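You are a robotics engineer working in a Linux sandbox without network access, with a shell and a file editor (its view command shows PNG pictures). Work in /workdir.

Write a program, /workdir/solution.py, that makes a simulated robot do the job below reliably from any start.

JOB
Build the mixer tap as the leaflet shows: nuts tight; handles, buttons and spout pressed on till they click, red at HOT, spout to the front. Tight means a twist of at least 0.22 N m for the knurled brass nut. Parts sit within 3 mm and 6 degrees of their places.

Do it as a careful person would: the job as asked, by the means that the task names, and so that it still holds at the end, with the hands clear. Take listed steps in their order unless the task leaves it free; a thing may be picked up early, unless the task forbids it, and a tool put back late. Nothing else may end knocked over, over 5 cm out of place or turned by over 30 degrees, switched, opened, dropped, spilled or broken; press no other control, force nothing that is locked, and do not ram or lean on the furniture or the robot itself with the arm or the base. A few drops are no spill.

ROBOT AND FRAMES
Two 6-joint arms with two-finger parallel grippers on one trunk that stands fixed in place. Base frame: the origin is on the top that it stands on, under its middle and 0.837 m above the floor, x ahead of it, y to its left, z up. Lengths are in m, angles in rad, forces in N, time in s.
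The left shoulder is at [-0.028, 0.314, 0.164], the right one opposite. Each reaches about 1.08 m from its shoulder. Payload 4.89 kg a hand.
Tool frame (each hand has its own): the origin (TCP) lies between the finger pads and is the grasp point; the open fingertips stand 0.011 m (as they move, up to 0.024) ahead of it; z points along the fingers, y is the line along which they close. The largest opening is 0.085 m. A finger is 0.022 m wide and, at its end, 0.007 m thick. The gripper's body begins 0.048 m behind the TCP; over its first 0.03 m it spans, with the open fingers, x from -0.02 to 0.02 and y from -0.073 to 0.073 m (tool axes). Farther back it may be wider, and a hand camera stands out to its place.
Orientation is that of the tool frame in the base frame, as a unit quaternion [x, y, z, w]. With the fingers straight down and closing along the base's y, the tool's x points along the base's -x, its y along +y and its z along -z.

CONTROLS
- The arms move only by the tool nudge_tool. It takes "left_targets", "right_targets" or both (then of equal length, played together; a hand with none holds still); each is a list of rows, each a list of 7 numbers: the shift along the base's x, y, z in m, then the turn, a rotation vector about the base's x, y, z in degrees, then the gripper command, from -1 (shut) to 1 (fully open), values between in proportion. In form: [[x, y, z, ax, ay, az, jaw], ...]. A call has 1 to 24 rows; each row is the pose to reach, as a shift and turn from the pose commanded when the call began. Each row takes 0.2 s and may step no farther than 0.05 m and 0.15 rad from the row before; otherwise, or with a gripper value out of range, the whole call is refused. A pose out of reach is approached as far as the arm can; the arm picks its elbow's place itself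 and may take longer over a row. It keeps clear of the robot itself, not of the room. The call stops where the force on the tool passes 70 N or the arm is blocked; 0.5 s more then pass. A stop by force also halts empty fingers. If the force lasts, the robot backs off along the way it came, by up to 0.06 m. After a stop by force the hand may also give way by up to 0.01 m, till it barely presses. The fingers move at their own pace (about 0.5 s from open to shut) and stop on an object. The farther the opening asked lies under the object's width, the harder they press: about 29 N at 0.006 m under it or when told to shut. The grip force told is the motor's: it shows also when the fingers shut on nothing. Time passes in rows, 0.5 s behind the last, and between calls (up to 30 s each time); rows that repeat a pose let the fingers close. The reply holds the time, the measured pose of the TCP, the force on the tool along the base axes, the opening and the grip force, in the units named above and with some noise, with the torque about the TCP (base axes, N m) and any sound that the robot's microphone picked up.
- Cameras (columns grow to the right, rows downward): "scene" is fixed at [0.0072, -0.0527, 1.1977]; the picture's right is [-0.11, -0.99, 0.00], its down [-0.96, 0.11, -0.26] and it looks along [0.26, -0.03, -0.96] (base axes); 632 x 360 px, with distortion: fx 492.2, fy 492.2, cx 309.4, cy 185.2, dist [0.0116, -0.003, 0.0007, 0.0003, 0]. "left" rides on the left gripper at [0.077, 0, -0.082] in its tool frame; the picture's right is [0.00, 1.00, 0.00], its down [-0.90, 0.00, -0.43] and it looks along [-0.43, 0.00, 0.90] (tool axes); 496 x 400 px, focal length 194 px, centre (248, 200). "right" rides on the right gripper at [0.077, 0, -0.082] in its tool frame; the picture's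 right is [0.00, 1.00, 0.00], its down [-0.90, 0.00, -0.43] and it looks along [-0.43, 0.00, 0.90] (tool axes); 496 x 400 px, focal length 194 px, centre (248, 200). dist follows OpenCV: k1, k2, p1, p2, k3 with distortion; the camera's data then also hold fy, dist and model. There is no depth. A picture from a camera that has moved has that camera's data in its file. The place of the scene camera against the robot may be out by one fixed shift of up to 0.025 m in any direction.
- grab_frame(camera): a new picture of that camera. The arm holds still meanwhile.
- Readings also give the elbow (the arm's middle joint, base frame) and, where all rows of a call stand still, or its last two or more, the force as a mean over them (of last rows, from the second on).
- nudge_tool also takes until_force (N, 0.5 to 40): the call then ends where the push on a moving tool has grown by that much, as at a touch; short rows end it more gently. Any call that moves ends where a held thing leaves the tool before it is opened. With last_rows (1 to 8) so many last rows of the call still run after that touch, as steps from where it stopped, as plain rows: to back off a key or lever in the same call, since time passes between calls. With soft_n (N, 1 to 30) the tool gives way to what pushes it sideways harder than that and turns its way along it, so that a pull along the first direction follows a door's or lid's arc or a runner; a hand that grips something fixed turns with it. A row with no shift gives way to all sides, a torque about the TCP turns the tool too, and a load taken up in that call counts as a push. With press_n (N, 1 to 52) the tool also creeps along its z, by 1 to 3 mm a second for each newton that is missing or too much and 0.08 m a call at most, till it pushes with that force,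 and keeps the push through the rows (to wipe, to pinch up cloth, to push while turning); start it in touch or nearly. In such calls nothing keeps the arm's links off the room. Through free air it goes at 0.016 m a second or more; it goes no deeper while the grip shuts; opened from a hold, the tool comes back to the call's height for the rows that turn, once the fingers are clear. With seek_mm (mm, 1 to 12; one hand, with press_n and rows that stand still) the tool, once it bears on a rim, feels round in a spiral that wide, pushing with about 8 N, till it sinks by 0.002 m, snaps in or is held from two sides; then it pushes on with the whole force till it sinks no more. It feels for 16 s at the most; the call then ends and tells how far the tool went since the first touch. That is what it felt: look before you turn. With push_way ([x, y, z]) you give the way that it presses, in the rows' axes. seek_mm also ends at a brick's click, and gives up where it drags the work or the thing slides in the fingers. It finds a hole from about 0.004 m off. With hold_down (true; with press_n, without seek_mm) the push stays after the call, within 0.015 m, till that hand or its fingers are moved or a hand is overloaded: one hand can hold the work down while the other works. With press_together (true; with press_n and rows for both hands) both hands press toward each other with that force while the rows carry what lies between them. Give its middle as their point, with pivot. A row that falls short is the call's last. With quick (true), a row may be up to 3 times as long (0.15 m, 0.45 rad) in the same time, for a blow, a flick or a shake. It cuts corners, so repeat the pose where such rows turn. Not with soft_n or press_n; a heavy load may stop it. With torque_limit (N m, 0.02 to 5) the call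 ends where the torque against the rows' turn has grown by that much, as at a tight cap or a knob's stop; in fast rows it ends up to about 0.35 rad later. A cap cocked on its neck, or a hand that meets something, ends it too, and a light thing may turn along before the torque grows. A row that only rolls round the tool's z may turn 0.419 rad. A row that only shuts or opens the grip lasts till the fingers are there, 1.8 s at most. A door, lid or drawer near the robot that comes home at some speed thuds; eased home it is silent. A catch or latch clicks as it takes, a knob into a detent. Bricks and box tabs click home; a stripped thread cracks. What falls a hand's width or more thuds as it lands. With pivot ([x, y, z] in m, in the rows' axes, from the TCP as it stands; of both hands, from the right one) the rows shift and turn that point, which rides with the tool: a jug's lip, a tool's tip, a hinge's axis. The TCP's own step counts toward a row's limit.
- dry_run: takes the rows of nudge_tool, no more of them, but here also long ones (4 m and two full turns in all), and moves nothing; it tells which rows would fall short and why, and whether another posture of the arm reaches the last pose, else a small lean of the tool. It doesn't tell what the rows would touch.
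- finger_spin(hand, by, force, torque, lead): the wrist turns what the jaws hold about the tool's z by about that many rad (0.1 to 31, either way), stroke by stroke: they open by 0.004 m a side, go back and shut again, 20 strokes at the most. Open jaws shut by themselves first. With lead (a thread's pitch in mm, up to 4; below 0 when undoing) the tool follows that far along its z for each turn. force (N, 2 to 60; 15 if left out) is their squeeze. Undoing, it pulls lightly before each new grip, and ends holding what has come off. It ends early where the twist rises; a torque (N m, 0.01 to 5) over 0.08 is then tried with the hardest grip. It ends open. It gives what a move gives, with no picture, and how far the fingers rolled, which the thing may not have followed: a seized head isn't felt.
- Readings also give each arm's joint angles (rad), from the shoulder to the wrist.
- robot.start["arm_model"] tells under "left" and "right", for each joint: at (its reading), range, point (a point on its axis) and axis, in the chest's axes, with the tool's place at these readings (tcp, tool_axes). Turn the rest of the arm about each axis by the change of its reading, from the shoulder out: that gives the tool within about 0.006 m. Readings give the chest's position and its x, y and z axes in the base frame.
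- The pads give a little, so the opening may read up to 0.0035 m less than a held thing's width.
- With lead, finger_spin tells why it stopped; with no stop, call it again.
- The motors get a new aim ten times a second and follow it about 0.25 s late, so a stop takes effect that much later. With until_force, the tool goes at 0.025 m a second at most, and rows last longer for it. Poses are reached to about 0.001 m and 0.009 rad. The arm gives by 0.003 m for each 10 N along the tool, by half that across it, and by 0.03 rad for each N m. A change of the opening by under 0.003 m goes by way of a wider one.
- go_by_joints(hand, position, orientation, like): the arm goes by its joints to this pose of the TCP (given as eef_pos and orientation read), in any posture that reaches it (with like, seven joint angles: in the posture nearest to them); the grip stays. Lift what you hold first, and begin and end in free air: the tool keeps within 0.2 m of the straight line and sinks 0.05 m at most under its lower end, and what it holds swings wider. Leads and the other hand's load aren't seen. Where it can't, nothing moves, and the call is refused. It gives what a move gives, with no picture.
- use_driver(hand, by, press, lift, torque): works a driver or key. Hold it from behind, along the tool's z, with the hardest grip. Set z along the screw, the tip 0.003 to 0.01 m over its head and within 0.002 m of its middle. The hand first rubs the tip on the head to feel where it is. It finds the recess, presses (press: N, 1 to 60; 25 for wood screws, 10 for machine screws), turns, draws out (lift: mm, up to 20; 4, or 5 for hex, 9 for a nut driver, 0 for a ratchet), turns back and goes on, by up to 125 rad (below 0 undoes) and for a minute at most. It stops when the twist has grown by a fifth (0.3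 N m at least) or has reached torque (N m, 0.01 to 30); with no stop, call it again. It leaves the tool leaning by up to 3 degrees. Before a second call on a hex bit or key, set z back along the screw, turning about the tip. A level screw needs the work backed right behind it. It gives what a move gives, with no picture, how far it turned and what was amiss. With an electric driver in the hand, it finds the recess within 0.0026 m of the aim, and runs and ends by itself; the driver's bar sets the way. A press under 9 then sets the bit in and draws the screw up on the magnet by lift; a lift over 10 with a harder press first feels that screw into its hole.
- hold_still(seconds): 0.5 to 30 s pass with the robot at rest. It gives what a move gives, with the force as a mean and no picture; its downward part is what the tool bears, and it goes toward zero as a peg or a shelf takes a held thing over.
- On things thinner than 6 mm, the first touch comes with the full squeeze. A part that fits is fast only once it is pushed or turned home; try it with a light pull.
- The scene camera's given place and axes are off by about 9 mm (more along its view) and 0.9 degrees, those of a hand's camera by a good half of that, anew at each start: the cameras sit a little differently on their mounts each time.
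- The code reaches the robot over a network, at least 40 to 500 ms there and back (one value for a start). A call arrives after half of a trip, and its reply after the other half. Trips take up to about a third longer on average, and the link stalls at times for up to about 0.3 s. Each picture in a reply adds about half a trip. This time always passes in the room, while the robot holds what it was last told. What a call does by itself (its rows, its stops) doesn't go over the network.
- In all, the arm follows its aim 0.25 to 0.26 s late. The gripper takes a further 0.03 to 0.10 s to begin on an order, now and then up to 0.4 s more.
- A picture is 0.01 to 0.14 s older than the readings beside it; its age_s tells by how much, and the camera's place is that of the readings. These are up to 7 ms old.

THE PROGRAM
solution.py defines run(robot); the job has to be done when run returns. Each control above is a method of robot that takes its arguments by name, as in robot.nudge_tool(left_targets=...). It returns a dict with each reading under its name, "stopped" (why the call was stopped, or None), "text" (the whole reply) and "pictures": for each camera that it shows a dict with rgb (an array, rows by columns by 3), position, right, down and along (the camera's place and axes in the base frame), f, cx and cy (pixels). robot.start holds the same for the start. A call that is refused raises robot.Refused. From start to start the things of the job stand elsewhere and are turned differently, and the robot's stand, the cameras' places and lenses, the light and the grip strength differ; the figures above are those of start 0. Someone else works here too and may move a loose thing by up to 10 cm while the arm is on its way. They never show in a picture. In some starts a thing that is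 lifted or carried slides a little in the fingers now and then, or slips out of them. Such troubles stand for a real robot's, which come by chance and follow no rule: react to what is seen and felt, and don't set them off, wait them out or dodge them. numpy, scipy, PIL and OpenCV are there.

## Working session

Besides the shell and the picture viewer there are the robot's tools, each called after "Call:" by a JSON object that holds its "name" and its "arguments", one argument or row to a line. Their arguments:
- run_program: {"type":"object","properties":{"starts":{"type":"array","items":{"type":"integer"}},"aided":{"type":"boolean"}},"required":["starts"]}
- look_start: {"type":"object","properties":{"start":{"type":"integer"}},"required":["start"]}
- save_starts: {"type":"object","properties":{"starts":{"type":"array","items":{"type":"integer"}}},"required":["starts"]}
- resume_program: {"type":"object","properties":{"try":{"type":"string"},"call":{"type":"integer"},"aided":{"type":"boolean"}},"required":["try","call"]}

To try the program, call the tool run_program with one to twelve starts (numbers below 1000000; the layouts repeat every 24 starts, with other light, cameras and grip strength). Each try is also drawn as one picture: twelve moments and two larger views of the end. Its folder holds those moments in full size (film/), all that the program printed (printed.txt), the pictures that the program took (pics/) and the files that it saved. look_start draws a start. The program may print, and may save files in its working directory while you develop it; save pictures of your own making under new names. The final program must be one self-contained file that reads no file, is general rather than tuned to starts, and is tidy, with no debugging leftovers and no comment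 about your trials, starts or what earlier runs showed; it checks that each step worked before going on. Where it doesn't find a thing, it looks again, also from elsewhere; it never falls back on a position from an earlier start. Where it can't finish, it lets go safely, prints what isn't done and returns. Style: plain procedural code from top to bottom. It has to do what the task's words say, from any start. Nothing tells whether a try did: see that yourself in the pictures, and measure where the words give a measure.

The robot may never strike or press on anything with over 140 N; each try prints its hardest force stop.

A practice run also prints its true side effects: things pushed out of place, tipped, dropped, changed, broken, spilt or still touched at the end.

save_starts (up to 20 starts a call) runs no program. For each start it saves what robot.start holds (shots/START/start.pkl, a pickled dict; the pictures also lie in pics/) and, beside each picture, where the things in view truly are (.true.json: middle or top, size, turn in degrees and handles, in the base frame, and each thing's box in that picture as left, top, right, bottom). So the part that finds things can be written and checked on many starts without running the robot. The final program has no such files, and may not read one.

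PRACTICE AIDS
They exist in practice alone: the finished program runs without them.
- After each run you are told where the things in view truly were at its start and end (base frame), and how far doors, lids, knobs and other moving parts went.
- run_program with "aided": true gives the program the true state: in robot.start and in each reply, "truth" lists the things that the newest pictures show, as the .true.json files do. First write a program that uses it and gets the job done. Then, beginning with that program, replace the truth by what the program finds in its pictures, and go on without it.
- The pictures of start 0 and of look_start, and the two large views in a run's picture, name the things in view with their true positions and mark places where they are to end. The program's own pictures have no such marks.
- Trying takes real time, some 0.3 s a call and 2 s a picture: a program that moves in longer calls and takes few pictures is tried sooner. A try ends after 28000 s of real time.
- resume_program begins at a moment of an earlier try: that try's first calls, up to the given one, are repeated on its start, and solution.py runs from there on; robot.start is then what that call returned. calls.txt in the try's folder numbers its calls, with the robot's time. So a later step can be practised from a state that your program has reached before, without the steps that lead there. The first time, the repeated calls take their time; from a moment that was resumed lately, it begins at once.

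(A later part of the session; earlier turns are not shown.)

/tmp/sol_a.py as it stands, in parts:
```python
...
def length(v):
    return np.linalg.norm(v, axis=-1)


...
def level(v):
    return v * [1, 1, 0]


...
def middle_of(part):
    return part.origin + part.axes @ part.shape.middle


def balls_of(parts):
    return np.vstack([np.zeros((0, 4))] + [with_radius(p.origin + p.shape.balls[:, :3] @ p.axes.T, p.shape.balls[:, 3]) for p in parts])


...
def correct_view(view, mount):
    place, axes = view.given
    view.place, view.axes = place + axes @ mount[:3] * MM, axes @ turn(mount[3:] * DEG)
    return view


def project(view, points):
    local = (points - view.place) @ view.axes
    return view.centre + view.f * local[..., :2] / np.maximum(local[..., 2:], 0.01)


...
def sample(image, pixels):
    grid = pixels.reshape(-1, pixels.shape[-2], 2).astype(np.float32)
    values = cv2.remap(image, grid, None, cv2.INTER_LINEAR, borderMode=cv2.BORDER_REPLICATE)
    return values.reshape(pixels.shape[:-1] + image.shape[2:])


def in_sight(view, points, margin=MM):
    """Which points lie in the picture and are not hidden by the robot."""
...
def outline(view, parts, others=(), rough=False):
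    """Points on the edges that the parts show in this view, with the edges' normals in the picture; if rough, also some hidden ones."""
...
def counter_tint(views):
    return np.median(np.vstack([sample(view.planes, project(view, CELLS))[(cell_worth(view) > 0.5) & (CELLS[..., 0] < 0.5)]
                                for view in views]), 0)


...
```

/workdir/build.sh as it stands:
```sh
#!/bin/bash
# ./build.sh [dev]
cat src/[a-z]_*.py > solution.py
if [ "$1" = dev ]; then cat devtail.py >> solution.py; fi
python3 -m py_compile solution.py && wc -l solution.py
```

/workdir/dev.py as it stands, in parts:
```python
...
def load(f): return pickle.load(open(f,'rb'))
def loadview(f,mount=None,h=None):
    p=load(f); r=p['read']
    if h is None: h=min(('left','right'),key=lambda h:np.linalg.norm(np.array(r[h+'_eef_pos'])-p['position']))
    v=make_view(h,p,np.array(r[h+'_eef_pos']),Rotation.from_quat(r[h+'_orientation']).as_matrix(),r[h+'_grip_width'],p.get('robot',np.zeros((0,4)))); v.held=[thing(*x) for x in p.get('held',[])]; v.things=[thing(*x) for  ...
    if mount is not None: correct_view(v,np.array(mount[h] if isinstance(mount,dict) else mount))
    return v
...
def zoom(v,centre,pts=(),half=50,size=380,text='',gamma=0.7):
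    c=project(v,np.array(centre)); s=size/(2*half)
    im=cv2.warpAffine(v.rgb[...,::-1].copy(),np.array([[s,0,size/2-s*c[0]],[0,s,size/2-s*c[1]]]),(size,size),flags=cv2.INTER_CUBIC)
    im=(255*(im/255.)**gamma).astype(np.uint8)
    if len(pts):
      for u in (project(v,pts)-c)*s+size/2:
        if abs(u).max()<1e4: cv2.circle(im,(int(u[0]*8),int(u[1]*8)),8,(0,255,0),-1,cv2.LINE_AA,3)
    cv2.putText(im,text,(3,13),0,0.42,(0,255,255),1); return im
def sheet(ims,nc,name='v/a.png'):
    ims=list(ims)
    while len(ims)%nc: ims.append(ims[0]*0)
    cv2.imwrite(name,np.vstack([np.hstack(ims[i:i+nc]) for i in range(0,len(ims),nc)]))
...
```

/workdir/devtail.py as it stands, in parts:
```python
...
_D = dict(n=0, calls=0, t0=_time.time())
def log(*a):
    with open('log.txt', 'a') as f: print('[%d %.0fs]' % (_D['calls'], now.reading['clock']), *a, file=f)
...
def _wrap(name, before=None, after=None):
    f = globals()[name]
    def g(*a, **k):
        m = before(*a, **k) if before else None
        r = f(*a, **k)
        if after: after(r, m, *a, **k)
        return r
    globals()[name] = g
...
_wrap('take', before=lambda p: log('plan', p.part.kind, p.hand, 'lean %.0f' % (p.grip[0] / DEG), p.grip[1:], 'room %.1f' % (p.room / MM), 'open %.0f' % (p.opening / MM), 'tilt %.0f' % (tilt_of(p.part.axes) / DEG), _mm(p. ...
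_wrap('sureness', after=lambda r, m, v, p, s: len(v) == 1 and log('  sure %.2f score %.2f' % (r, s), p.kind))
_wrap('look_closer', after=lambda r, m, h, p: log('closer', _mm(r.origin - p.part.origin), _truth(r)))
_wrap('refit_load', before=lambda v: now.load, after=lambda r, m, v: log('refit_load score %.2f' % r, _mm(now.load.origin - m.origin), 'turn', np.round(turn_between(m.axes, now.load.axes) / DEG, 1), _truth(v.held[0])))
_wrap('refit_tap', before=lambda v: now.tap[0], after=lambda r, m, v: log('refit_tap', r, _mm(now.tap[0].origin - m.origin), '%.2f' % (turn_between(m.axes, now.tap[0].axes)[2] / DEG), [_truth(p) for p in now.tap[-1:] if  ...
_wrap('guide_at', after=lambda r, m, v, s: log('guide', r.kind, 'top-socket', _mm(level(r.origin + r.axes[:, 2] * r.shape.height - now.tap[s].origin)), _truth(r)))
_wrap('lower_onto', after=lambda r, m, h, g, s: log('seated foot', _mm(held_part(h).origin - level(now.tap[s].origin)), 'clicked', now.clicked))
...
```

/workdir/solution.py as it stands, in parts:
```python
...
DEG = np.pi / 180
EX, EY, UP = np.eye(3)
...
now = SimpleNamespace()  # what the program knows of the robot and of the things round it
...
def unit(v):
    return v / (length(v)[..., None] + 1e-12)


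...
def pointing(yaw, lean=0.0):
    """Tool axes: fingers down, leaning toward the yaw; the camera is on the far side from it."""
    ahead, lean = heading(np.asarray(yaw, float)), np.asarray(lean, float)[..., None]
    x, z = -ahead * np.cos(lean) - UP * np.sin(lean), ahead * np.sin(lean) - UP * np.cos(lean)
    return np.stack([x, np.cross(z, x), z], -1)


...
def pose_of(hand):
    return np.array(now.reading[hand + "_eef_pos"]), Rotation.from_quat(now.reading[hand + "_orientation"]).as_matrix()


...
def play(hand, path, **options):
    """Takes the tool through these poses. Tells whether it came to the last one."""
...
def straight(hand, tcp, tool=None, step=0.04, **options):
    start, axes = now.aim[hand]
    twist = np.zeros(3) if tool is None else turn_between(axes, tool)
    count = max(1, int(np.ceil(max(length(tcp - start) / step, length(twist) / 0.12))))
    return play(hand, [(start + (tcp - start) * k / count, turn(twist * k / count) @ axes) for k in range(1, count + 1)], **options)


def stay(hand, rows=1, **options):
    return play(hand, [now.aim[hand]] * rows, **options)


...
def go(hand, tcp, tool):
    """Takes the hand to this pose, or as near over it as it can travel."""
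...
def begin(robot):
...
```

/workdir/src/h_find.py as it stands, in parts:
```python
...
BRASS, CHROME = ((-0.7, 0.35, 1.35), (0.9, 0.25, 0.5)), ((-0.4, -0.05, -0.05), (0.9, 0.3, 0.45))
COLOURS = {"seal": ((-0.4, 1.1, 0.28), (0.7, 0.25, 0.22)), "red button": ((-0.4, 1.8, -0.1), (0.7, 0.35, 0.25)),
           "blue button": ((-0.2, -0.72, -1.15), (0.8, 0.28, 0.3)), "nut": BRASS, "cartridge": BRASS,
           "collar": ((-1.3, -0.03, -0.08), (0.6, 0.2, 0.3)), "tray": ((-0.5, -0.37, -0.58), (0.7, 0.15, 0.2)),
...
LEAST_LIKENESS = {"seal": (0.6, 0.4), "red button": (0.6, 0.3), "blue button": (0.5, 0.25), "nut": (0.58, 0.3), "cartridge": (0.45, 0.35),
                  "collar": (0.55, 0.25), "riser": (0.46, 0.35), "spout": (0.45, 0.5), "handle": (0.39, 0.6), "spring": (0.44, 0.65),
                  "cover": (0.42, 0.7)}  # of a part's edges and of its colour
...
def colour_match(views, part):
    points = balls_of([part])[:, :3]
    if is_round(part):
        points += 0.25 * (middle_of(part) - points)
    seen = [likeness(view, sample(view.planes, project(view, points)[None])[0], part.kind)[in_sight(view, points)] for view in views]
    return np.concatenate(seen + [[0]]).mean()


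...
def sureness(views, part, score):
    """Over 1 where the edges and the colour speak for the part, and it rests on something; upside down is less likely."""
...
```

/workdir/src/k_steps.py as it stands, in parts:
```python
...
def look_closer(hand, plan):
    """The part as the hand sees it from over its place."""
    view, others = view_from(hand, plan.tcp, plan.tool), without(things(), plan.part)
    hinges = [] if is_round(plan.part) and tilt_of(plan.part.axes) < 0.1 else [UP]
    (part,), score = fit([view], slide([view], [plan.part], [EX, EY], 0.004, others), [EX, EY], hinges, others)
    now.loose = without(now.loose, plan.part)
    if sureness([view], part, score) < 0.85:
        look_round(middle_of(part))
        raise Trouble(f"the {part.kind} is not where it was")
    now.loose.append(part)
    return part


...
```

Call:
{"name": "run_program", "arguments": {
  "starts": [0,2,4],
  "aided": true
}}

```text
start 0: the program ran to its end; ended at 190 s after 90 calls; force stops 0; side effects: none; picture: runs/028_start0/film.png
truly, at the start (base frame, m): mixer body middle [0.263, -0.043, 0.028], turned 22.0 degrees; orange seal middle [0.247, -0.285, 0.022], turned -90.0 degrees; orange seal middle [0.247, -0.345, 0.022], turned -90.0 degrees; orange seal middle [0.247, -0.405, 0.022], turned -90.0 degrees; valve cartridge middle [0.498, -0.222, 0.026], turned -35.0 degrees; bell cover middle [0.216, -0.222, 0.017], turned 90.0 degrees; valve cartridge middle [0.497, -0.554, 0.026], turned -127.0 degrees; bell cover middle [0.474, -0.154, 0.017], turned 55.0 degrees; riser pipe middle [0.442, -0.38, 0.061], turned -90.0 degrees; coil spring middle [0.512, -0.439, 0.03], turned -122.0 degrees; black collar middle [0.188, -0.553, 0.005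], turned 112.0 degrees; knurled brass nut middle [0.437, -0.073, 0.007], turned 94.0 degrees; knurled brass nut middle [0.295, -0.439, 0.017], turned 117.0 degrees; knurled brass nut middle [0.189, -0.38, 0.007], turned -123.0 degrees; cross handle middle [0.377, -0.441, 0.025], turned -90.0 degrees; cross handle middle [0.371, -0.535, 0.025], turned -73.0 degrees
truly, at the end (base frame, m): mixer body middle [0.263, -0.043, 0.028], turned 22.0 degrees; orange seal middle [0.247, -0.285, 0.022], turned -90.0 degrees; orange seal middle [0.247, -0.345, 0.022], turned -90.0 degrees; orange seal middle [0.247, -0.405, 0.022], turned -90.0 degrees; bell cover middle [0.216, -0.222, 0.017], turned 90.0 degrees; valve cartridge middle [0.497, -0.554, 0.026], turned -127.0 degrees; riser pipe middle [0.442, -0.38, 0.061], turned -90.0 degrees; coil spring middle [0.512, -0.439, 0.03], turned -122.0 degrees; black collar middle [0.188, -0.553, 0.005], turned 112.0 degrees; knurled brass nut middle [0.295, -0.439, 0.017], turned 117.0 degrees; knurled brass nut middle [0.189, -0.38, 0.007], turned -123.0 degrees; cross handle middle [0.377, -0.441, 0.025], turned -90.0 degrees; red button middle [0.247, -0.465, 0.024], turned -90.0 degrees; cross handle middle [0.371, -0.535, 0.025], turned -73.0 degrees; blue button middle [0.247, -0.525, 0.024], turned -90.0 degrees; swan neck middle [0.442, -0.484, 0.072], turned 0.0 degrees
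Not done: seal 1 the seal is not where it was

start 2: the program ran to its end; ended at 206 s after 89 calls; force stops 0; side effects: none; picture: runs/028_start2/film.png
truly, at the start (base frame, m): mixer body middle [0.421, -0.139, 0.028], turned 76.0 degrees; orange seal middle [0.232, -0.343, 0.022], turned -87.0 degrees; orange seal middle [0.235, -0.403, 0.022], turned -87.0 degrees; orange seal middle [0.238, -0.463, 0.022], turned -87.0 degrees; valve cartridge middle [0.215, -0.261, 0.026], turned -130.0 degrees; bell cover middle [0.299, -0.342, 0.027], turned -16.0 degrees; valve cartridge middle [0.514, -0.586, 0.026], turned -26.0 degrees; bell cover middle [0.366, -0.415, 0.027], turned -87.0 degrees; riser pipe middle [0.432, -0.427, 0.061], turned -87.0 degrees; coil spring middle [0.282, -0.573, 0.04], turned 15.0 degrees; black collar middle [0.513, -0.339, 0.005], turned 45.0 degrees; knurled brass nut middle [0.505, -0.394, 0.007], turned -96.0 degrees; knurled brass nut middle [0.205, -0.636, 0.007], turned -154.0 degrees; knurled brass nut middle [0.304, -0.463, 0.017], turned -87.0 degrees; cross handle middle [0.37, -0.491, 0.025], turned -87.0 degrees; red button middle [0.242, -0.522, 0.024], turned -87.0 degrees
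truly, at the end (base frame, m): mixer body middle [0.421, -0.139, 0.028], turned 76.0 degrees; orange seal middle [0.232, -0.343, 0.022], turned -87.0 degrees; orange seal middle [0.235, -0.403, 0.022], turned -87.0 degrees; valve cartridge middle [0.215, -0.261, 0.026], turned -130.0 degrees; bell cover middle [0.299, -0.342, 0.027], turned -16.0 degrees; valve cartridge middle [0.514, -0.586, 0.026], turned -26.0 degrees; bell cover middle [0.366, -0.415, 0.027], turned -87.0 degrees; riser pipe middle [0.432, -0.427, 0.061], turned -87.0 degrees; coil spring middle [0.282, -0.573, 0.04], turned 15.0 degrees; black collar middle [0.513, -0.339, 0.005], turned 45.0 degrees; knurled brass nut middle [0.505, -0.394, 0.007], turned -96.0 degrees; knurled brass nut middle [0.205, -0.636, 0.007], turned -154.0 degrees; knurled brass nut middle [0.304, -0.463, 0.017], turned -87.0 degrees; cross handle middle [0.37, -0.491, 0.025], turned -87.0 degrees; red button middle [0.242, -0.522, 0.024], turned -87.0 degrees; cross handle middle [0.375, -0.57, 0.025], turned -87.0 degrees
truly, parts that move: tap nozzle turns from 0 (shut) to 28 (open) degrees: -0 at the start, -0 to -0 on the way, -0 at the end
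Not done: seal 1 the seal is not where it was

start 4: the program ran to its end; ended at 194 s after 89 calls; force stops 0; side effects: none; picture: runs/028_start4/film.png
truly, at the start (base frame, m): mixer body middle [0.322, -0.103, 0.028], turned -94.0 degrees; orange seal middle [0.197, -0.285, 0.022], turned -90.0 degrees; orange seal middle [0.197, -0.345, 0.022], turned -90.0 degrees; valve cartridge middle [0.343, -0.343, 0.036], turned 101.0 degrees; bell cover middle [0.162, -0.132, 0.017], turned 42.0 degrees; valve cartridge middle [0.476, -0.521, 0.026], turned -138.0 degrees; bell cover middle [0.429, -0.121, 0.017], turned -86.0 degrees; riser pipe middle [0.392, -0.38, 0.061], turned -90.0 degrees; coil spring middle [0.168, -0.582, 0.03], turned 147.0 degrees; black collar middle [0.288, -0.586, 0.005], turned -102.0 degrees; knurled brass nut middle [0.427, -0.23, 0.007], turned -90.0 degrees; knurled brass nut middle [0.452, -0.302, 0.007], turned 0.0 degrees; knurled brass nut middle [0.478, -0.417, 0.007], turned 179.0 degrees; cross handle middle [0.327, -0.441, 0.025], turned -90.0 degrees; red button middle [0.197, -0.465, 0.024], turned -90.0 degrees; cross handle middle [0.327, -0.52, 0.025], turned -90.0 degrees
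truly, at the end (base frame, m): mixer body middle [0.322, -0.103, 0.028], turned -94.0 degrees; orange seal middle [0.197, -0.285, 0.022], turned -90.0 degrees; orange seal middle [0.197, -0.345, 0.022], turned -90.0 degrees; orange seal middle [0.197, -0.405, 0.022], turned -90.0 degrees; valve cartridge middle [0.343, -0.343, 0.036], turned 101.0 degrees; bell cover middle [0.162, -0.132, 0.017], turned 42.0 degrees; bell cover middle [0.429, -0.121, 0.017], turned -86.0 degrees; riser pipe middle [0.392, -0.38, 0.061], turned -90.0 degrees; coil spring middle [0.168, -0.582, 0.03], turned 147.0 degrees; black collar middle [0.288, -0.586, 0.005], turned -102.0 degrees; knurled brass nut middle [0.427, -0.23, 0.007], turned -90.0 degrees; knurled brass nut middle [0.452, -0.302, 0.007], turned 0.0 degrees; knurled brass nut middle [0.478, -0.417, 0.007], turned 179.0 degrees; cross handle middle [0.327, -0.441, 0.025], turned -90.0 degrees; red button middle [0.197, -0.465, 0.024], turned -90.0 degrees; cross handle middle [0.327, -0.52, 0.025], turned -90.0 degrees
truly, parts that move: tap nozzle turns from 0 (shut) to 28 (open) degrees: -0 at the start, -0 to -0 on the way, -0 at the end
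Not done: seal 1 the seal is not where it was
```

```bash
cd /workdir; cat /tmp/flow_all.txt; grep -v '   \. \|   view' runs/028_start0/log.txt | cut -c1-260 | head -150
```

```text
[0 0s] SURVEY
[40 68s] stock [('seal', 248, -285, 22, 0), ('seal', 247, -345, 22, 0), ('seal', 248, -405, 22, 0), ('red button', 248, -465, 24, 0), ('blue button', 248, -525, 24, 0), ('nut', 295, -439, 18, 0), ('nut', 437, -73, 8, 0), ('nut', 189, -380, 8, 0), ('cartridge',
[40 68s] mount {'left': array([ 4.1389, -1.6242, -6.8945,  0.1657,  0.0365, -0.0186]), 'right': array([ 1.4094, -6.8236,  6.6627,  0.2089, -0.4219, -0.1985])}
[40 68s] ===== seal 1
[40 68s] plan seal left lean 0 [0, 0] room 5.5 open 32 tilt 0 [ 247.5 -284.7   19. ] -> [192.6 -71.3  52.7]
[42 101s]   sure 0.11 score 0.89 seal
[42 101s] LOOK ROUND [ 246.9 -284.6   22. ]
[53 121s] stock [('blue button', 248, -525, 24, 0), ('nut', 437, -73, 8, 0), ('cartridge', 497, -553, 26, 0), ('collar', 188, -552, 5, 0), ('spout', 442, -483, 72, 0), ('handle', 371, -535, 24, 0), ('spring', 512, -438, 30, 0), ('seal', 247, -345, 22, 0), ('se
[53 121s] TROUBLE the seal is not where it was
[53 121s] ===== seal 1
[53 121s] plan seal left lean 0 [0, 0] room 5.5 open 32 tilt 0 [ 246.9 -345.    19. ] -> [192.6 -71.3  52.7]
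[55 126s]   sure 0.21 score 0.89 seal
[55 126s] LOOK ROUND [ 246.7 -345.    22. ]
[64 139s] stock [('nut', 437, -73, 8, 0), ('cartridge', 497, -553, 26, 0), ('spring', 512, -438, 30, 0), ('cartridge', 498, -221, 26, 0), ('cover', 473, -154, 17, 0), ('blue button', 247, -525, 24, 0), ('collar', 187, -553, 5, 0), ('spout', 442, -483, 72, 0), 
[64 139s] TROUBLE the seal is not where it was
[64 139s] ===== seal 1
[64 139s] plan seal left lean 0 [0, 0] room 5.5 open 32 tilt 0 [ 246.9 -344.7   19. ] -> [192.6 -71.3  52.7]
[66 145s]   sure 0.16 score 0.89 seal
[66 145s] LOOK ROUND [ 246.1 -344.9   22. ]
[77 165s] stock [('nut', 437, -73, 8, 0), ('cartridge', 497, -553, 26, 0), ('spring', 512, -438, 30, 0), ('cartridge', 498, -221, 26, 0), ('cover', 473, -154, 17, 0), ('blue button', 247, -525, 24, 0), ('collar', 187, -553, 5, 0), ('spout', 442, -483, 72, 0), 
[77 165s] TROUBLE the seal is not where it was
[77 165s] ===== seal 1
[77 165s] plan seal left lean 0 [0, 0] room 5.5 open 32 tilt 0 [ 246.8 -344.9   19. ] -> [192.6 -71.3  52.7]
[79 170s]   sure 0.25 score 0.90 seal
[79 170s] LOOK ROUND [ 246.9 -344.6   22. ]
[90 190s] stock [('nut', 437, -73, 8, 0), ('cartridge', 497, -553, 26, 0), ('spring', 512, -438, 30, 0), ('cartridge', 498, -221, 26, 0), ('cover', 473, -154, 17, 0), ('blue button', 247, -525, 24, 0), ('collar', 187, -553, 5, 0), ('spout', 442, -483, 72, 0), 
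[90 190s] TROUBLE the seal is not where it was
[90 190s] END
```

```bash
cd /workdir && cat > t20.py <<'E'
from prep import *
ims=[]
for d in ('runs/028_start0','runs/028_start2','runs/028_start4'):
    fs=sorted(glob.glob(d+'/s0*.pkl')); m=load(fs[17])['mount']; vs=[loadview(f) for f in fs[10:19]]
    for v in vs: correct_view(v,m)
    tint=counter_tint(vs[:7]); v=vs[7]; p=min([p for p in v.things if p.kind=='seal'],key=lambda p:length(level(p.origin-v.tcp)))
    pts=balls_of([p])[:,:3]; pts+=0.25*(middle_of(p)-pts)
    print(v.hand,tint,[np.median(sample(u.planes,project(u,pts)[None])[0],0)-tint for u in vs if in_sight(u,pts).all()])
    ims+=[cv2.resize(v.rgb[...,::-1],(400,400)),zoom(v,middle_of(p),outline(v,[p])[0],half=25,size=400,gamma=1)]
sheet(ims,4)
E
python3 t20.py
```

```text
left [4.83 0.12 0.19] [array([-0.64,  1.16,  0.39], dtype=float32), array([-0.48,  1.08,  0.26], dtype=float32), array([-0.91,  1.12,  0.42], dtype=float32), array([-0.56,  1.06,  0.2 ], dtype=float32), array([-0.55,  1.13,  0.27], dtype=float32), array([-1.29,  1.24,  0.63], dtype=float32), array([-0.53,  1.1 ,  0.31], dtype=float32)]
left [4.62 0.08 0.25] [array([-0.55,  1.05,  0.14], dtype=float32), array([-0.57,  1.03,  0.14], dtype=float32), array([-0.58,  1.02,  0.16], dtype=float32), array([-1.4 ,  1.27,  0.4 ], dtype=float32), array([-0.66,  1.11,  0.25], dtype=float32)]
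left [4.56 0.15 0.28] [array([-0.4 ,  1.13,  0.27], dtype=float32), array([-0.31,  1.11,  0.29], dtype=float32), array([-0.3 ,  1.05,  0.15], dtype=float32), array([-0.48,  1.15,  0.29], dtype=float32), array([-0.42,  1.09,  0.1 ], dtype=float32), array([-1.13,  1.29,  0.57], dtype=float32), array([-0.33,  1.13,  0.31], dtype=float32)]
```

View /workdir/v/a.png

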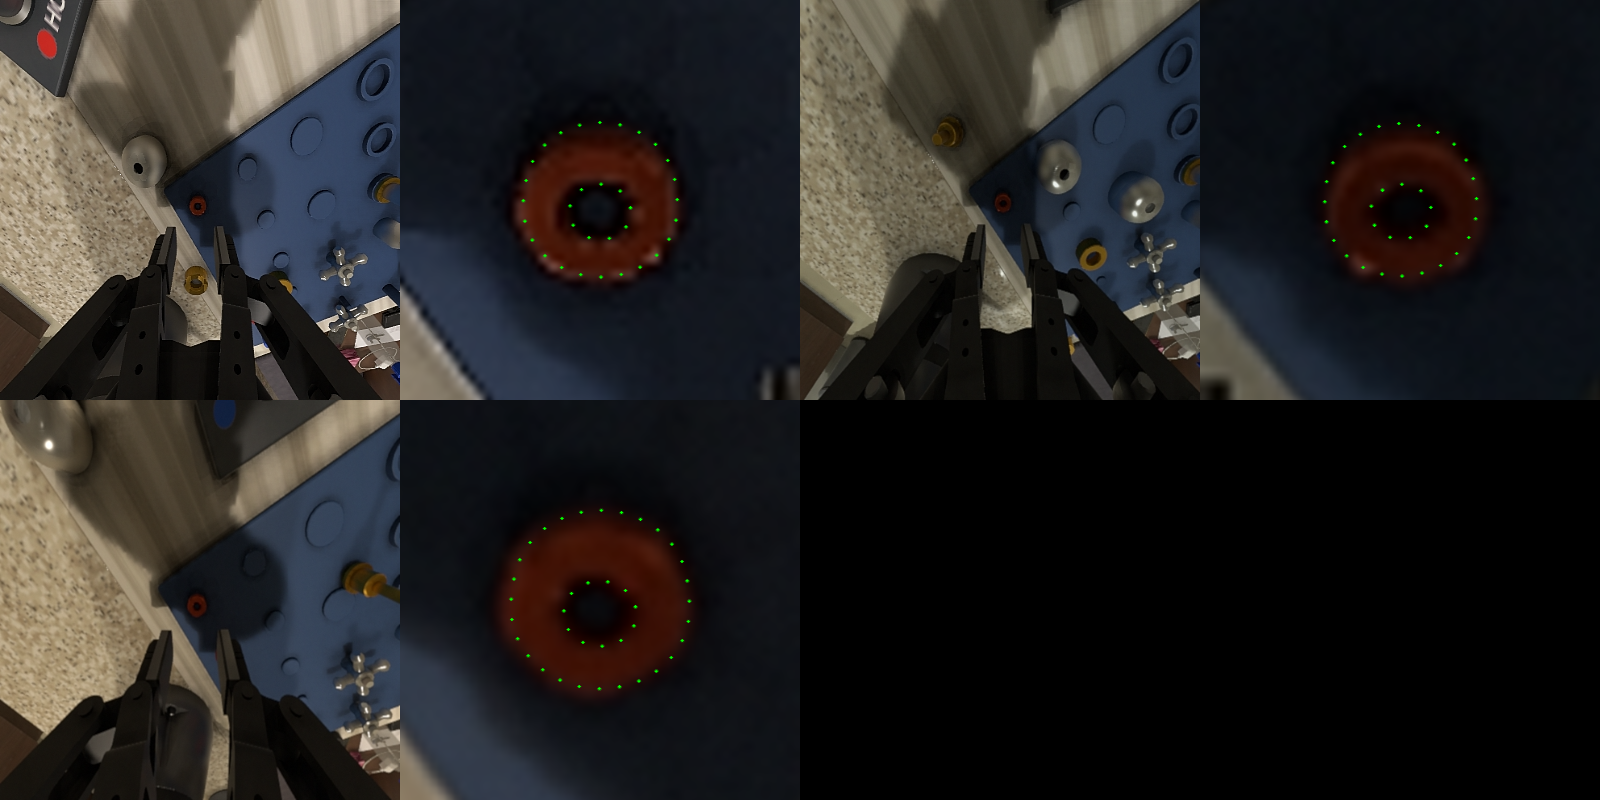

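```bash
cd /workdir && cat /tmp/flow_all.txt; python3 - <<'E'
s=open('src/k_steps.py').read()
s=s.replace("    if sureness([view], part, score) < 0.85:","    if score < 0.85 * LEAST_LIKENESS[part.kind][0] or colour_match([view], part) < 0.15 * LEAST_LIKENESS[part.kind][1]:")
open('src/k_steps.py','w').write(s)
s=open('src/h_find.py').read()
s=s.replace('"seal": ((-0.4, 1.1, 0.28), (0.7, 0.25, 0.22)), "red button": ((-0.4, 1.8, -0.1), (0.7, 0.35, 0.25))','"seal": ((-0.6, 1.13, 0.33), (0.9, 0.25, 0.25)), "red button": ((-0.6, 1.8, -0.05), (0.9, 0.35, 0.25))').replace('((-0.2, -0.72, -1.15), (0.8, 0.28, 0.3))','((-0.4, -0.72, -1.15), (0.9, 0.28, 0.3))')
open('src/h_find.py','w').write(s)
s=open('devtail.py').read()
s=s.replace("_wrap('sureness', after=lambda r, m, v, p, s: len(v) == 1 and log('  sure %.2f score %.2f' % (r, s), p.kind))","_wrap('fit', after=lambda r, m, *a, **k: _D.update(score=r[1]))\n_wrap('colour_match', after=lambda r, m, v, p: len(v) == 1 and log('  colour %.2f score %.2f' % (r, _D['score']), p.kind))")
s=s.replace("log('refit_tap', r,","log('refit_tap %.2f' % _D['score'],").replace("log('guide', r.kind,","log('guide %.2f' % _D['score'], r.kind,")
open('devtail.py','w').write(s)
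E
./build.sh dev; cat > lg.sh <<'E'
#!/bin/bash
# ./lg.sh run start [from-pattern] : condensed log
grep -v '   \. \|   view\|stock' runs/$1_start$2/log.txt | cut -c1-${3:-200}
E
chmod +x lg.sh
```

```text
1572 solution.py
```

Call:
{"name": "run_program", "arguments": {
  "starts": [0,2],
  "aided": true
}}

```text
start 0: the program ran to its end; ended at 254 s after 135 calls; force stops 0; side effects: mixer seal2 is still touched; picture: runs/029_start0/film.png
truly, at the start (base frame, m): mixer body middle [0.263, -0.043, 0.028], turned 22.0 degrees; orange seal middle [0.247, -0.285, 0.022], turned -90.0 degrees; orange seal middle [0.247, -0.345, 0.022], turned -90.0 degrees; orange seal middle [0.247, -0.405, 0.022], turned -90.0 degrees; valve cartridge middle [0.498, -0.222, 0.026], turned -35.0 degrees; bell cover middle [0.216, -0.222, 0.017], turned 90.0 degrees; valve cartridge middle [0.497, -0.554, 0.026], turned -127.0 degrees; bell cover middle [0.474, -0.154, 0.017], turned 55.0 degrees; riser pipe middle [0.442, -0.38, 0.061], turned -90.0 degrees; coil spring middle [0.512, -0.439, 0.03], turned -122.0 degrees; black collar middle [0.188, -0.553, 0.005], turned 112.0 degrees; knurled brass nut middle [0.437, -0.073, 0.007], turned 94.0 degrees; knurled brass nut middle [0.295, -0.439, 0.017], turned 117.0 degrees; knurled brass nut middle [0.189, -0.38, 0.007], turned -123.0 degrees; cross handle middle [0.377, -0.441, 0.025], turned -90.0 degrees; cross handle middle [0.371, -0.535, 0.025], turned -73.0 degrees
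truly, at the end (base frame, m): mixer body middle [0.263, -0.043, 0.028], turned 22.0 degrees; orange seal middle [0.264, -0.043, 0.045], turned -74.0 degrees; orange seal middle [0.193, -0.071, 0.045], turned -92.0 degrees; orange seal middle [0.333, -0.008, 0.089], turned -61.0 degrees; valve cartridge middle [0.498, -0.222, 0.026], turned -35.0 degrees; bell cover middle [0.216, -0.222, 0.017], turned 90.0 degrees; valve cartridge middle [0.497, -0.554, 0.026], turned -127.0 degrees; bell cover middle [0.474, -0.154, 0.017], turned 55.0 degrees; riser pipe middle [0.437, -0.379, 0.061], turned -89.0 degrees; coil spring middle [0.512, -0.439, 0.03], turned -122.0 degrees; black collar middle [0.188, -0.553, 0.005], turned 112.0 degrees; knurled brass nut middle [0.437, -0.073, 0.007], turned 94.0 degrees; knurled brass nut middle [0.291, -0.441, 0.017], turned 119.0 degrees; knurled brass nut middle [0.189, -0.38, 0.007], turned -123.0 degrees; cross handle middle [0.374, -0.441, 0.025], turned -89.0 degrees; red button middle [0.244, -0.468, 0.024], turned -89.0 degrees
Not done: seal 3 stuck with a load

start 2: the program ran to its end; ended at 324 s after 147 calls; force stops 0; side effects: none; picture: runs/029_start2/film.png
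truly, at the start (base frame, m): mixer body middle [0.421, -0.139, 0.028], turned 76.0 degrees; orange seal middle [0.232, -0.343, 0.022], turned -87.0 degrees; orange seal middle [0.235, -0.403, 0.022], turned -87.0 degrees; orange seal middle [0.238, -0.463, 0.022], turned -87.0 degrees; valve cartridge middle [0.215, -0.261, 0.026], turned -130.0 degrees; bell cover middle [0.299, -0.342, 0.027], turned -16.0 degrees; valve cartridge middle [0.514, -0.586, 0.026], turned -26.0 degrees; bell cover middle [0.366, -0.415, 0.027], turned -87.0 degrees; riser pipe middle [0.432, -0.427, 0.061], turned -87.0 degrees; coil spring middle [0.282, -0.573, 0.04], turned 15.0 degrees; black collar middle [0.513, -0.339, 0.005], turned 45.0 degrees; knurled brass nut middle [0.505, -0.394, 0.007], turned -96.0 degrees; knurled brass nut middle [0.205, -0.636, 0.007], turned -154.0 degrees; knurled brass nut middle [0.304, -0.463, 0.017], turned -87.0 degrees; cross handle middle [0.37, -0.491, 0.025], turned -87.0 degrees; red button middle [0.242, -0.522, 0.024], turned -87.0 degrees
truly, at the end (base frame, m): mixer body middle [0.421, -0.139, 0.028], turned 76.0 degrees; orange seal middle [0.24, -0.465, 0.022], turned -83.0 degrees; valve cartridge middle [0.215, -0.261, 0.026], turned -130.0 degrees; bell cover middle [0.3, -0.343, 0.027], turned -16.0 degrees; valve cartridge middle [0.514, -0.586, 0.026], turned -26.0 degrees; bell cover middle [0.367, -0.417, 0.027], turned -87.0 degrees; riser pipe middle [0.433, -0.428, 0.061], turned -86.0 degrees; coil spring middle [0.284, -0.575, 0.04], turned 15.0 degrees; black collar middle [0.513, -0.339, 0.005], turned 45.0 degrees; knurled brass nut middle [0.505, -0.394, 0.007], turned -96.0 degrees; knurled brass nut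 middle [0.205, -0.636, 0.007], turned -154.0 degrees; knurled brass nut middle [0.304, -0.464, 0.017], turned -87.0 degrees; cross handle middle [0.371, -0.492, 0.025], turned -87.0 degrees; red button middle [0.243, -0.524, 0.024], turned -87.0 degrees; cross handle middle [0.376, -0.571, 0.025], turned -87.0 degrees; blue button middle [0.247, -0.584, 0.024], turned -86.0 degrees
truly, parts that move: tap nozzle turns from 0 (shut) to 28 (open) degrees: -0 at the start, -0 to -0 on the way, -0 at the end
Not done: seal 3 the fingers did not get the seal
```

```bash
cd /workdir; cat /tmp/flow_all.txt; ./lg.sh 029 0 | head -190
```

```text
0 0 sim 1029 calls 558 cpu 56 18 [] 
2 1 sim 1071 calls 579 cpu 135 18 [] 
4 5 sim 1103 calls 596 cpu 94 18 [] 
6 8 sim 1167 calls 610 cpu 92 18 [] 
8 12 sim 1175 calls 620 cpu 109 18 [] 
10 15 sim 1149 calls 604 cpu 131 18 [] 
12 20 sim 1076 calls 580 cpu 108 18 [] 
1 7 sim 1003 calls 555 cpu 62 18 [] 
3 2 sim 1004 calls 554 cpu 136 18 [] 
5 6 sim 1072 calls 577 cpu 62 18 [] 
7 10 sim 1064 calls 575 cpu 62 18 [] 
9 13 sim 1170 calls 620 cpu 96 18 [] 
11 16 sim 1081 calls 578 cpu 79 18 [] 
13 22 sim 1176 calls 611 cpu 164 18 [] 
[0 0s] SURVEY
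[40 68s]   colour 0.01 score 0.56 nut
[40 68s]   colour 0.07 score 0.32 cartridge
[40 68s] mount {'left': array([ 3.9015, -0.9126, -7.1343,  0.2318,  0.0605,  0.1319]), 'right': array([ 1.3931, -6.9571,  6.4259,  0.1497, -0.3952, -0.2408])}
[40 68s] ===== seal 1
[40 68s] plan seal left lean 0 [0, 0] room 5.5 open 32 tilt 0 [ 247.4 -284.6   19. ] -> [192.6 -71.2  52.7]
[42 100s]   colour 0.33 score 0.89 seal
[42 100s] closer [-1.  -0.5  0. ] TRUTH-est [0.6 0.2 0. ] tilt 0 yaw -90.0
[49 110s] LOOK ROUND [ 246.4 -285.2   22. ]
[60 130s] TROUBLE the fingers did not get the seal
[60 130s] ===== seal 1
[60 130s] plan seal left lean 0 [0, 0] room 5.5 open 32 tilt 0 [ 243.7 -343.2   19. ] -> [192.6 -71.2  52.7]
[62 134s]   colour 0.41 score 0.90 seal
[62 134s] closer [-0.2 -0.5  0. ] TRUTH-est [ 0.4 -0.3  0. ] tilt 0 yaw -90.0
[68 143s] load [-0.1  0.  26.9] [-0.0014 -0.     -1.    ]
[71 147s] refit_load score 0.75 [-0.4  0.   0. ] turn [ 0. -0.  0.] TRUTH-est [ 0.7 -0.2  0.1] tilt 0 yaw -90.0
[71 147s] refit_tap 0.76 [-0.   0.4  0. ] -0.09 []
[71 147s] guide 0.75 socket top-socket [-0.4  0.1  0. ] 
[76 155s] seated foot [-0.5  0.3 53.4] clicked False
[79 157s] refit_tap 0.77 [-0.3 -0.3  0. ] 0.05 ['TRUTH-est [ 1.1 -0.2  0. ] tilt 0 yaw -92.0']
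[79 157s] ===== seal 2
[79 157s] plan seal left lean 0 [0, 0] room 5.5 open 32 tilt 0 [ 242.3 -283.2   19. ] -> [262.5 -42.1  52.7]
[81 160s]   colour 0.34 score 0.89 seal
[81 160s] closer [-0.5  0.2  0. ] TRUTH-est [ 1.2 -1.   0. ] tilt 0 yaw -86.0
[87 169s] load [ 0.1  0.  27.1] [-0.0014 -0.     -1.    ]
[90 172s] refit_load score 0.78 [-0.2  0.  -0. ] turn [-0. -0. -0.] TRUTH-est [ 2.1 -0.9  1.2] tilt 1 yaw -72.0
[90 172s] refit_tap 0.77 [0.2 0.1 0. ] -0.05 ['TRUTH-est [ 0.9 -0.3  0. ] tilt 0 yaw -92.0']
[90 172s] guide 0.77 socket top-socket [-0.5  0.2  0. ] 
[95 180s] seated foot [-0.3 -0.6 53.1] clicked False
[98 182s] refit_tap 0.81 [-0.1  0.2  0. ] 0.04 ['TRUTH-est [ 1.6 -0.9 -0. ] tilt 0 yaw -74.0']
[98 182s] ===== seal 3
[98 182s] plan seal left lean 7 [0.007, 0] room 5.9 open 32 tilt 0 [ 243.9 -403.5   19. ] -> [332.8 -12.9  52.7]
[100 186s]   colour 0.54 score 0.91 seal
[100 186s] closer [-0.3  0.1  0. ] TRUTH-est [ 1.4 -0.6  0. ] tilt 0 yaw -90.0
[107 197s] LOOK ROUND [ 243.6 -403.4   22. ]
[117 212s] TROUBLE the fingers did not get the seal
[117 212s] ===== seal 3
[117 212s] plan seal left lean 7 [0.007, 0] room 5.9 open 32 tilt 0 [ 241.5 -407.7   19. ] -> [332.8 -12.9  52.7]
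[119 216s]   colour 0.48 score 0.90 seal
[119 216s] closer [-0.4 -0.1  0. ] TRUTH-est [ 0.9 -0.2  0. ] tilt 0 yaw -92.0
[125 225s] load [ 7.4  0.  28.4] [-0.1192 -0.     -0.9929]
[128 229s] refit_load score 0.77 [-0.4  0.   0.1] turn [0. 0. 0.] TRUTH-est [1.4 0.6 0.5] tilt 3 yaw -63.0
[128 229s] refit_tap 0.76 [ 0.  -0.8  0. ] -0.14 ['TRUTH-est [ 1.6 -0.1  0. ] tilt 0 yaw -74.0']
[128 229s] guide 0.81 socket top-socket [-0.   0.1  0. ] 
[134 253s] TROUBLE the seal does not go down to its seat
[135 254s] END
```

```bash
cd /workdir && sed -n '/===== seal 1/,$p' runs/029_start0/log.txt | grep -v stock | cut -c1-330 | sed -n '1,16p;34,56p'; echo; tail -n 12 runs/029_start0/log.txt | cut -c1-400; grep 'mount\|TRUTH' runs/029_start2/log.txt | cut -c1-200
```

```text
[40 68s] ===== seal 1
[40 68s] plan seal left lean 0 [0, 0] room 5.5 open 32 tilt 0 [ 247.4 -284.6   19. ] -> [192.6 -71.2  52.7]
[41 100s]    . nudge left 8  [ 247.1 -283.3   96.6] F [0.4, 0.0, 0.1] w 0.0327  
[42 100s]    view s018_left
[42 100s]   colour 0.33 score 0.89 seal
[42 100s] closer [-1.  -0.5  0. ] TRUTH-est [0.6 0.2 0. ] tilt 0 yaw -90.0
[43 101s]    . nudge left 1  [ 245.6 -284.2   96. ] F [-0.5, -0.5, 1.3] w 0.0327  
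[44 104s]    . nudge left 10 {'until_force': 5} [ 247.4 -285.6   55.8] F [0.4, 0.7, 0.6] w 0.0327  
[45 105s]    . nudge left 2 {'until_force': 5} [ 247.  -286.3   52. ] F [-0.7, 0.0, 0.0] w 0.0327  
[46 106s]    . nudge left 2 {'until_force': 5} [ 245.9 -284.8   46.4] F [-0.7, -0.7, 0.2] w 0.0327  
[47 107s]    . nudge left 2  [ 246.7 -285.2   49. ] F [0.5, -0.1, 0.8] w 0.0  {'stopped': 'stopped in row 2 (left hand): the held thing left the tool; the commanded pose is now the measured one', 'stopped in row 2 (left hand)': 'the held thing left the tool; the commanded pose is now the measured one'}
[48 108s]    . nudge left 2  [ 246.7 -285.2   48.9] F [-0.1, -0.1, -0.2] w 0.0321  
[49 110s]    . nudge left 3  [ 247.  -284.8  105.3] F [-0.2, 0.1, 0.1] w 0.0321  
[49 110s] LOOK ROUND [ 246.4 -285.2   22. ]
[50 111s]    . nudge left 2  [ 247.2 -283.5  150.5] F [-0.4, 1.4, 0.1] w 0.0321  
[51 112s]    . nudge left 2  [ 266.2 -250.2  156.6] F [0.2, 0.3, 0.2] w 0.0321  
[64 139s]    . nudge left 13 {'until_force': 5} [ 243.3 -344.3   58.3] F [-0.8, 0.2, -0.5] w 0.0321  
[65 140s]    . nudge left 2 {'until_force': 5} [ 243.6 -343.2   51.4] F [0.3, -0.1, -0.2] w 0.0321  
[66 141s]    . nudge left 2 {'until_force': 5} [ 243.9 -343.5   45.8] F [-1.1, 0.0, -1.0] w 0.0321  
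[67 142s]    . nudge left 2  [ 243.8 -343.5   45.9] F [0.4, -0.7, 1.4] w 0.0183  
[68 143s]    . nudge left 5  [ 243.5 -343.2   67.1] F [-0.3, 0.3, 0.1] w 0.0183  
[68 143s] load [-0.1  0.  26.9] [-0.0014 -0.     -1.    ]
[69 144s]    . nudge left 2  [ 242.5 -344.2  114.4] F [-0.1, 0.8, 0.3] w 0.0183  
[70 147s]    . nudge left 8  [167.8 -56.  111.8] F [0.3, 0.0, 0.3] w 0.0183  
[71 147s]    view s024_left
[71 147s] refit_load score 0.75 [-0.4  0.   0. ] turn [ 0. -0.  0.] TRUTH-est [ 0.7 -0.2  0.1] tilt 0 yaw -90.0
[71 147s] refit_tap 0.76 [-0.   0.4  0. ] -0.09 []
[71 147s] guide 0.75 socket top-socket [-0.4  0.1  0. ] 
[72 149s]    . nudge left 2  [193.  -69.7 115. ] F [-0.4, 0.3, 0.3] w 0.0183  
[73 150s]    . nudge left 5 {'until_force': 5} [191.6 -72.5  96.1] F [0.7, -0.4, 0.3] w 0.0183  
[74 151s]    . nudge left 2 {'until_force': 5} [193.3 -70.1  91.2] F [0.3, -0.3, 0.3] w 0.0183  
[75 152s]    . nudge left 2 {'until_force': 5} [191.6 -71.2  85.3] F [0.9, 0.5, 1.0] w 0.0183  
[76 155s]    . nudge left 7 {'until_force': 3} [192.4 -70.5  80.3] F [-0.1, 0.4, -0.2] w 0.0183  {'stopped': 'stopped in row 7 (left hand): touch', 'stopped in row 7 (left hand)': "the force on the tool changed by as much as was asked; the commanded pose now lies on the row's line, as far along as the tool got"}
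[76 155s] seated foot [-0.5  0.3 53.4] clicked False
[77 156s]    . nudge left 2  [192.3 -70.5  80.2] F [-0.3, 0.4, 0.4] w 0.0271  
[78 157s]    . nudge left 1  [192.  -71.1 105.2] F [0.1, -0.6, -0.7] w 0.0271  
[79 157s]    view s025_left
[79 157s] refit_tap 0.77 [-0.3 -0.3  0. ] 0.05 ['TRUTH-est [ 1.1 -0.2  0. ] tilt 0 yaw -92.0']
[79 157s] ===== seal 2

[128 229s] refit_load score 0.77 [-0.4  0.   0.1] turn [0. 0. 0.] TRUTH-est [1.4 0.6 0.5] tilt 3 yaw -63.0
[128 229s] refit_tap 0.76 [ 0.  -0.8  0. ] -0.14 ['TRUTH-est [ 1.6 -0.1  0. ] tilt 0 yaw -74.0']
[128 229s] guide 0.81 socket top-socket [-0.   0.1  0. ] 
[129 230s]    . nudge left 2  [328.6 -15.4 118.5] F [1.0, -0.5, -0.7] w 0.0177  
[130 232s]    . nudge left 5 {'until_force': 5} [330.9 -16.   97. ] F [0.6, 0.8, -0.1] w 0.0177  
[131 233s]    . nudge left 1 {'until_force': 5} [330.9 -17.6  93.6] F [0.3, 0.4, 0.0] w 0.0177  
[132 234s]    . nudge left 2 {'until_force': 5} [330.9 -16.1  87.1] F [0.0, -0.5, 0.2] w 0.0177  
[133 236s]    . nudge left 6 {'until_force': 3} [331. -15.  85.] F [0.9, 0.9, 0.9] w 0.0177  {'stopped': 'stopped in row 6 (left hand): touch', 'stopped in row 6 (left hand)': "the force on the tool changed by as much as was asked; the commanded pose now lies on the row's line, as far along as the tool got"}
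[134 253s]    . nudge left 2 {'press_n': 8, 'seek_mm': 4, 'push_way': [0, 0, -1]} [327.5 -13.9  84.8] F [-5.2, -4.0, 8.9] w 0.0177  {'the left tool went since the first touch': '[-0.0034, 0.0015, 0.0]'}
[134 253s] TROUBLE the seal does not go down to its seat
[135 254s]    . nudge left 2  [328.7 -11.9 114.8] F [-0.3, 0.0, -0.4] w 0.0177  
[135 254s] END
[39 76s] mount {'left': array([ -4.0386,  -0.7639, -14.466 ,  -0.1382,   0.3334,   0.4245]), 'right': array([ 1.1311, -5.6343, 14.5277, -0.3196,  0.0471,  0.2294])}
[41 108s] closer [ 0.3 -1.3  0. ] TRUTH-est [0.4 1.2 0. ] tilt 0 yaw -87.0
[50 121s] refit_load score 0.76 [-1.7  0.  -0. ] turn [ 0. -0. -0.] TRUTH-est [0.9 2.6 1.1] tilt 0 yaw -70.0
[59 141s] refit_tap 0.78 [0.1 0.2 0. ] 0.15 ['TRUTH-est [0.7 2.2 0. ] tilt 0 yaw -71.0']
[61 145s] closer [ 0.6 -0.9  0. ] TRUTH-est [-0.2  0.7  0. ] tilt 0 yaw -87.0
[70 159s] refit_load score 0.57 [-1.5  0.   0.2] turn [0. 0. 0.] TRUTH-est [0.2 2.2 0.1] tilt 1 yaw -72.0
[70 159s] refit_tap 0.77 [-0.1 -0.2 -0. ] -0.25 ['TRUTH-est [1.1 2.3 0. ] tilt 0 yaw -71.0']
[79 171s] refit_tap 0.78 [ 0.1 -0.1 -0. ] 0.04 ['TRUTH-est [ 0.5  2.4 -0. ] tilt 0 yaw -69.0']
[81 175s] closer [ 0.4 -0.9  0. ] TRUTH-est [-0.4  0.6  0. ] tilt 0 yaw -87.0
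[105 237s] closer [ 0.1 -0.8  0. ] TRUTH-est [-0.2  1.3  0. ] tilt 0 yaw -87.0
[126 290s] closer [-0.2 -0.4  0. ] TRUTH-est [0.3 0.8 0. ] tilt 0 yaw -83.0
[133 300s] closer [ 0.1 -0.1  0. ] TRUTH-est [0.2 0.9 0. ] tilt 0 yaw -83.0
```

```bash
cd /workdir && cat > x1.py <<'E'

def run(robot):
    begin(robot); D=[]; rng=np.random.default_rng(1)
    def rec(tag,h): D.append((tag,h,now.aim[h],pose_of(h),now.reading['clock']))
    for h,yaw in (('right',60),('left',-70)):
        p=np.array([0.27,-0.06,0.2]); R=pointing(yaw*DEG); go(h,p,R); p=now.aim[h][0].copy(); rec('go',h)
        for k in range(2): stay(h,5); rec('stay',h)
        for k in range(6): straight(h,now.aim[h][0]-0.003*UP); rec('down',h)
        stay(h,5); rec('stay',h)
        for w in (EX,EY):
            for s in (1,-1):
                for k in range(5): straight(h,now.aim[h][0]+0.0005*s*w); rec('lat',h)
        for k in range(14): straight(h,now.aim[h][0]+rng.normal(0,0.003,3)); rec('rand',h)
        for k in range(8):
            d=unit(rng.normal(0,1,3))*0.015
            for rep in range(1+(k<3)):
                straight(h,p+d); straight(h,p,step=0.005 if k%2 else 0.001); rec('from%d'%k,h)
        for k in range(6):
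            d=unit(rng.normal(0,1,3))*0.015; straight(h,p+d)
            amp=(0.004,0.002)[k%2]
            play(h,[(p+amp*(1-j/12)*np.array([np.cos(j*1.9),np.sin(j*1.9),np.cos(j*2.7)]),R) for j in range(13)]); rec('spiral',h)
        for k in range(5):
            d=unit(level(rng.normal(0,1,3)))*0.02+0.02*UP; straight(h,p+d); straight(h,p+0.02*UP); rec('top',h)
            straight(h,p+0.01*UP,step=0.002,until_force=5); rec('slow',h); straight(h,p,step=0.001,until_force=5); rec('slow',h)
    pickle.dump(D,open('moves.pk','wb'))
E
./build.sh dev; cat x1.py >> solution.py
```

```text
1572 solution.py
```

Call:
{"name": "run_program", "arguments": {
  "starts": [0]
}}

```text
start 0: the program ran to its end; ended at 283 s after 201 calls; force stops 0; side effects: none; picture: runs/030_start0/film.png
truly, at the start (base frame, m): mixer body middle [0.263, -0.043, 0.028], turned 22.0 degrees; orange seal middle [0.247, -0.285, 0.022], turned -90.0 degrees; orange seal middle [0.247, -0.345, 0.022], turned -90.0 degrees; orange seal middle [0.247, -0.405, 0.022], turned -90.0 degrees; valve cartridge middle [0.498, -0.222, 0.026], turned -35.0 degrees; bell cover middle [0.216, -0.222, 0.017], turned 90.0 degrees; valve cartridge middle [0.497, -0.554, 0.026], turned -127.0 degrees; bell cover middle [0.474, -0.154, 0.017], turned 55.0 degrees; riser pipe middle [0.442, -0.38, 0.061], turned -90.0 degrees; coil spring middle [0.512, -0.439, 0.03], turned -122.0 degrees; black collar middle [0.188, -0.553, 0.005], turned 112.0 degrees; knurled brass nut middle [0.437, -0.073, 0.007], turned 94.0 degrees; knurled brass nut middle [0.295, -0.439, 0.017], turned 117.0 degrees; knurled brass nut middle [0.189, -0.38, 0.007], turned -123.0 degrees; cross handle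 middle [0.377, -0.441, 0.025], turned -90.0 degrees; cross handle middle [0.371, -0.535, 0.025], turned -73.0 degrees
truly, at the end (base frame, m): mixer body middle [0.263, -0.043, 0.028], turned 22.0 degrees; orange seal middle [0.247, -0.285, 0.022], turned -90.0 degrees; orange seal middle [0.247, -0.345, 0.022], turned -90.0 degrees; orange seal middle [0.247, -0.405, 0.022], turned -90.0 degrees; valve cartridge middle [0.498, -0.222, 0.026], turned -35.0 degrees; bell cover middle [0.216, -0.222, 0.017], turned 90.0 degrees; valve cartridge middle [0.497, -0.554, 0.026], turned -127.0 degrees; bell cover middle [0.474, -0.154, 0.017], turned 55.0 degrees; riser pipe middle [0.442, -0.38, 0.061], turned -90.0 degrees; coil spring middle [0.512, -0.439, 0.03], turned -122.0 degrees; black collar middle [0.188, -0.553, 0.005], turned 112.0 degrees; knurled brass nut middle [0.437, -0.073, 0.007], turned 94.0 degrees; knurled brass nut middle [0.295, -0.439, 0.017], turned 117.0 degrees; knurled brass nut middle [0.189, -0.38, 0.007], turned -123.0 degrees; cross handle middle [0.377, -0.441, 0.025], turned -90.0 degrees; red button middle [0.247, -0.465, 0.024], turned -90.0 degrees
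```

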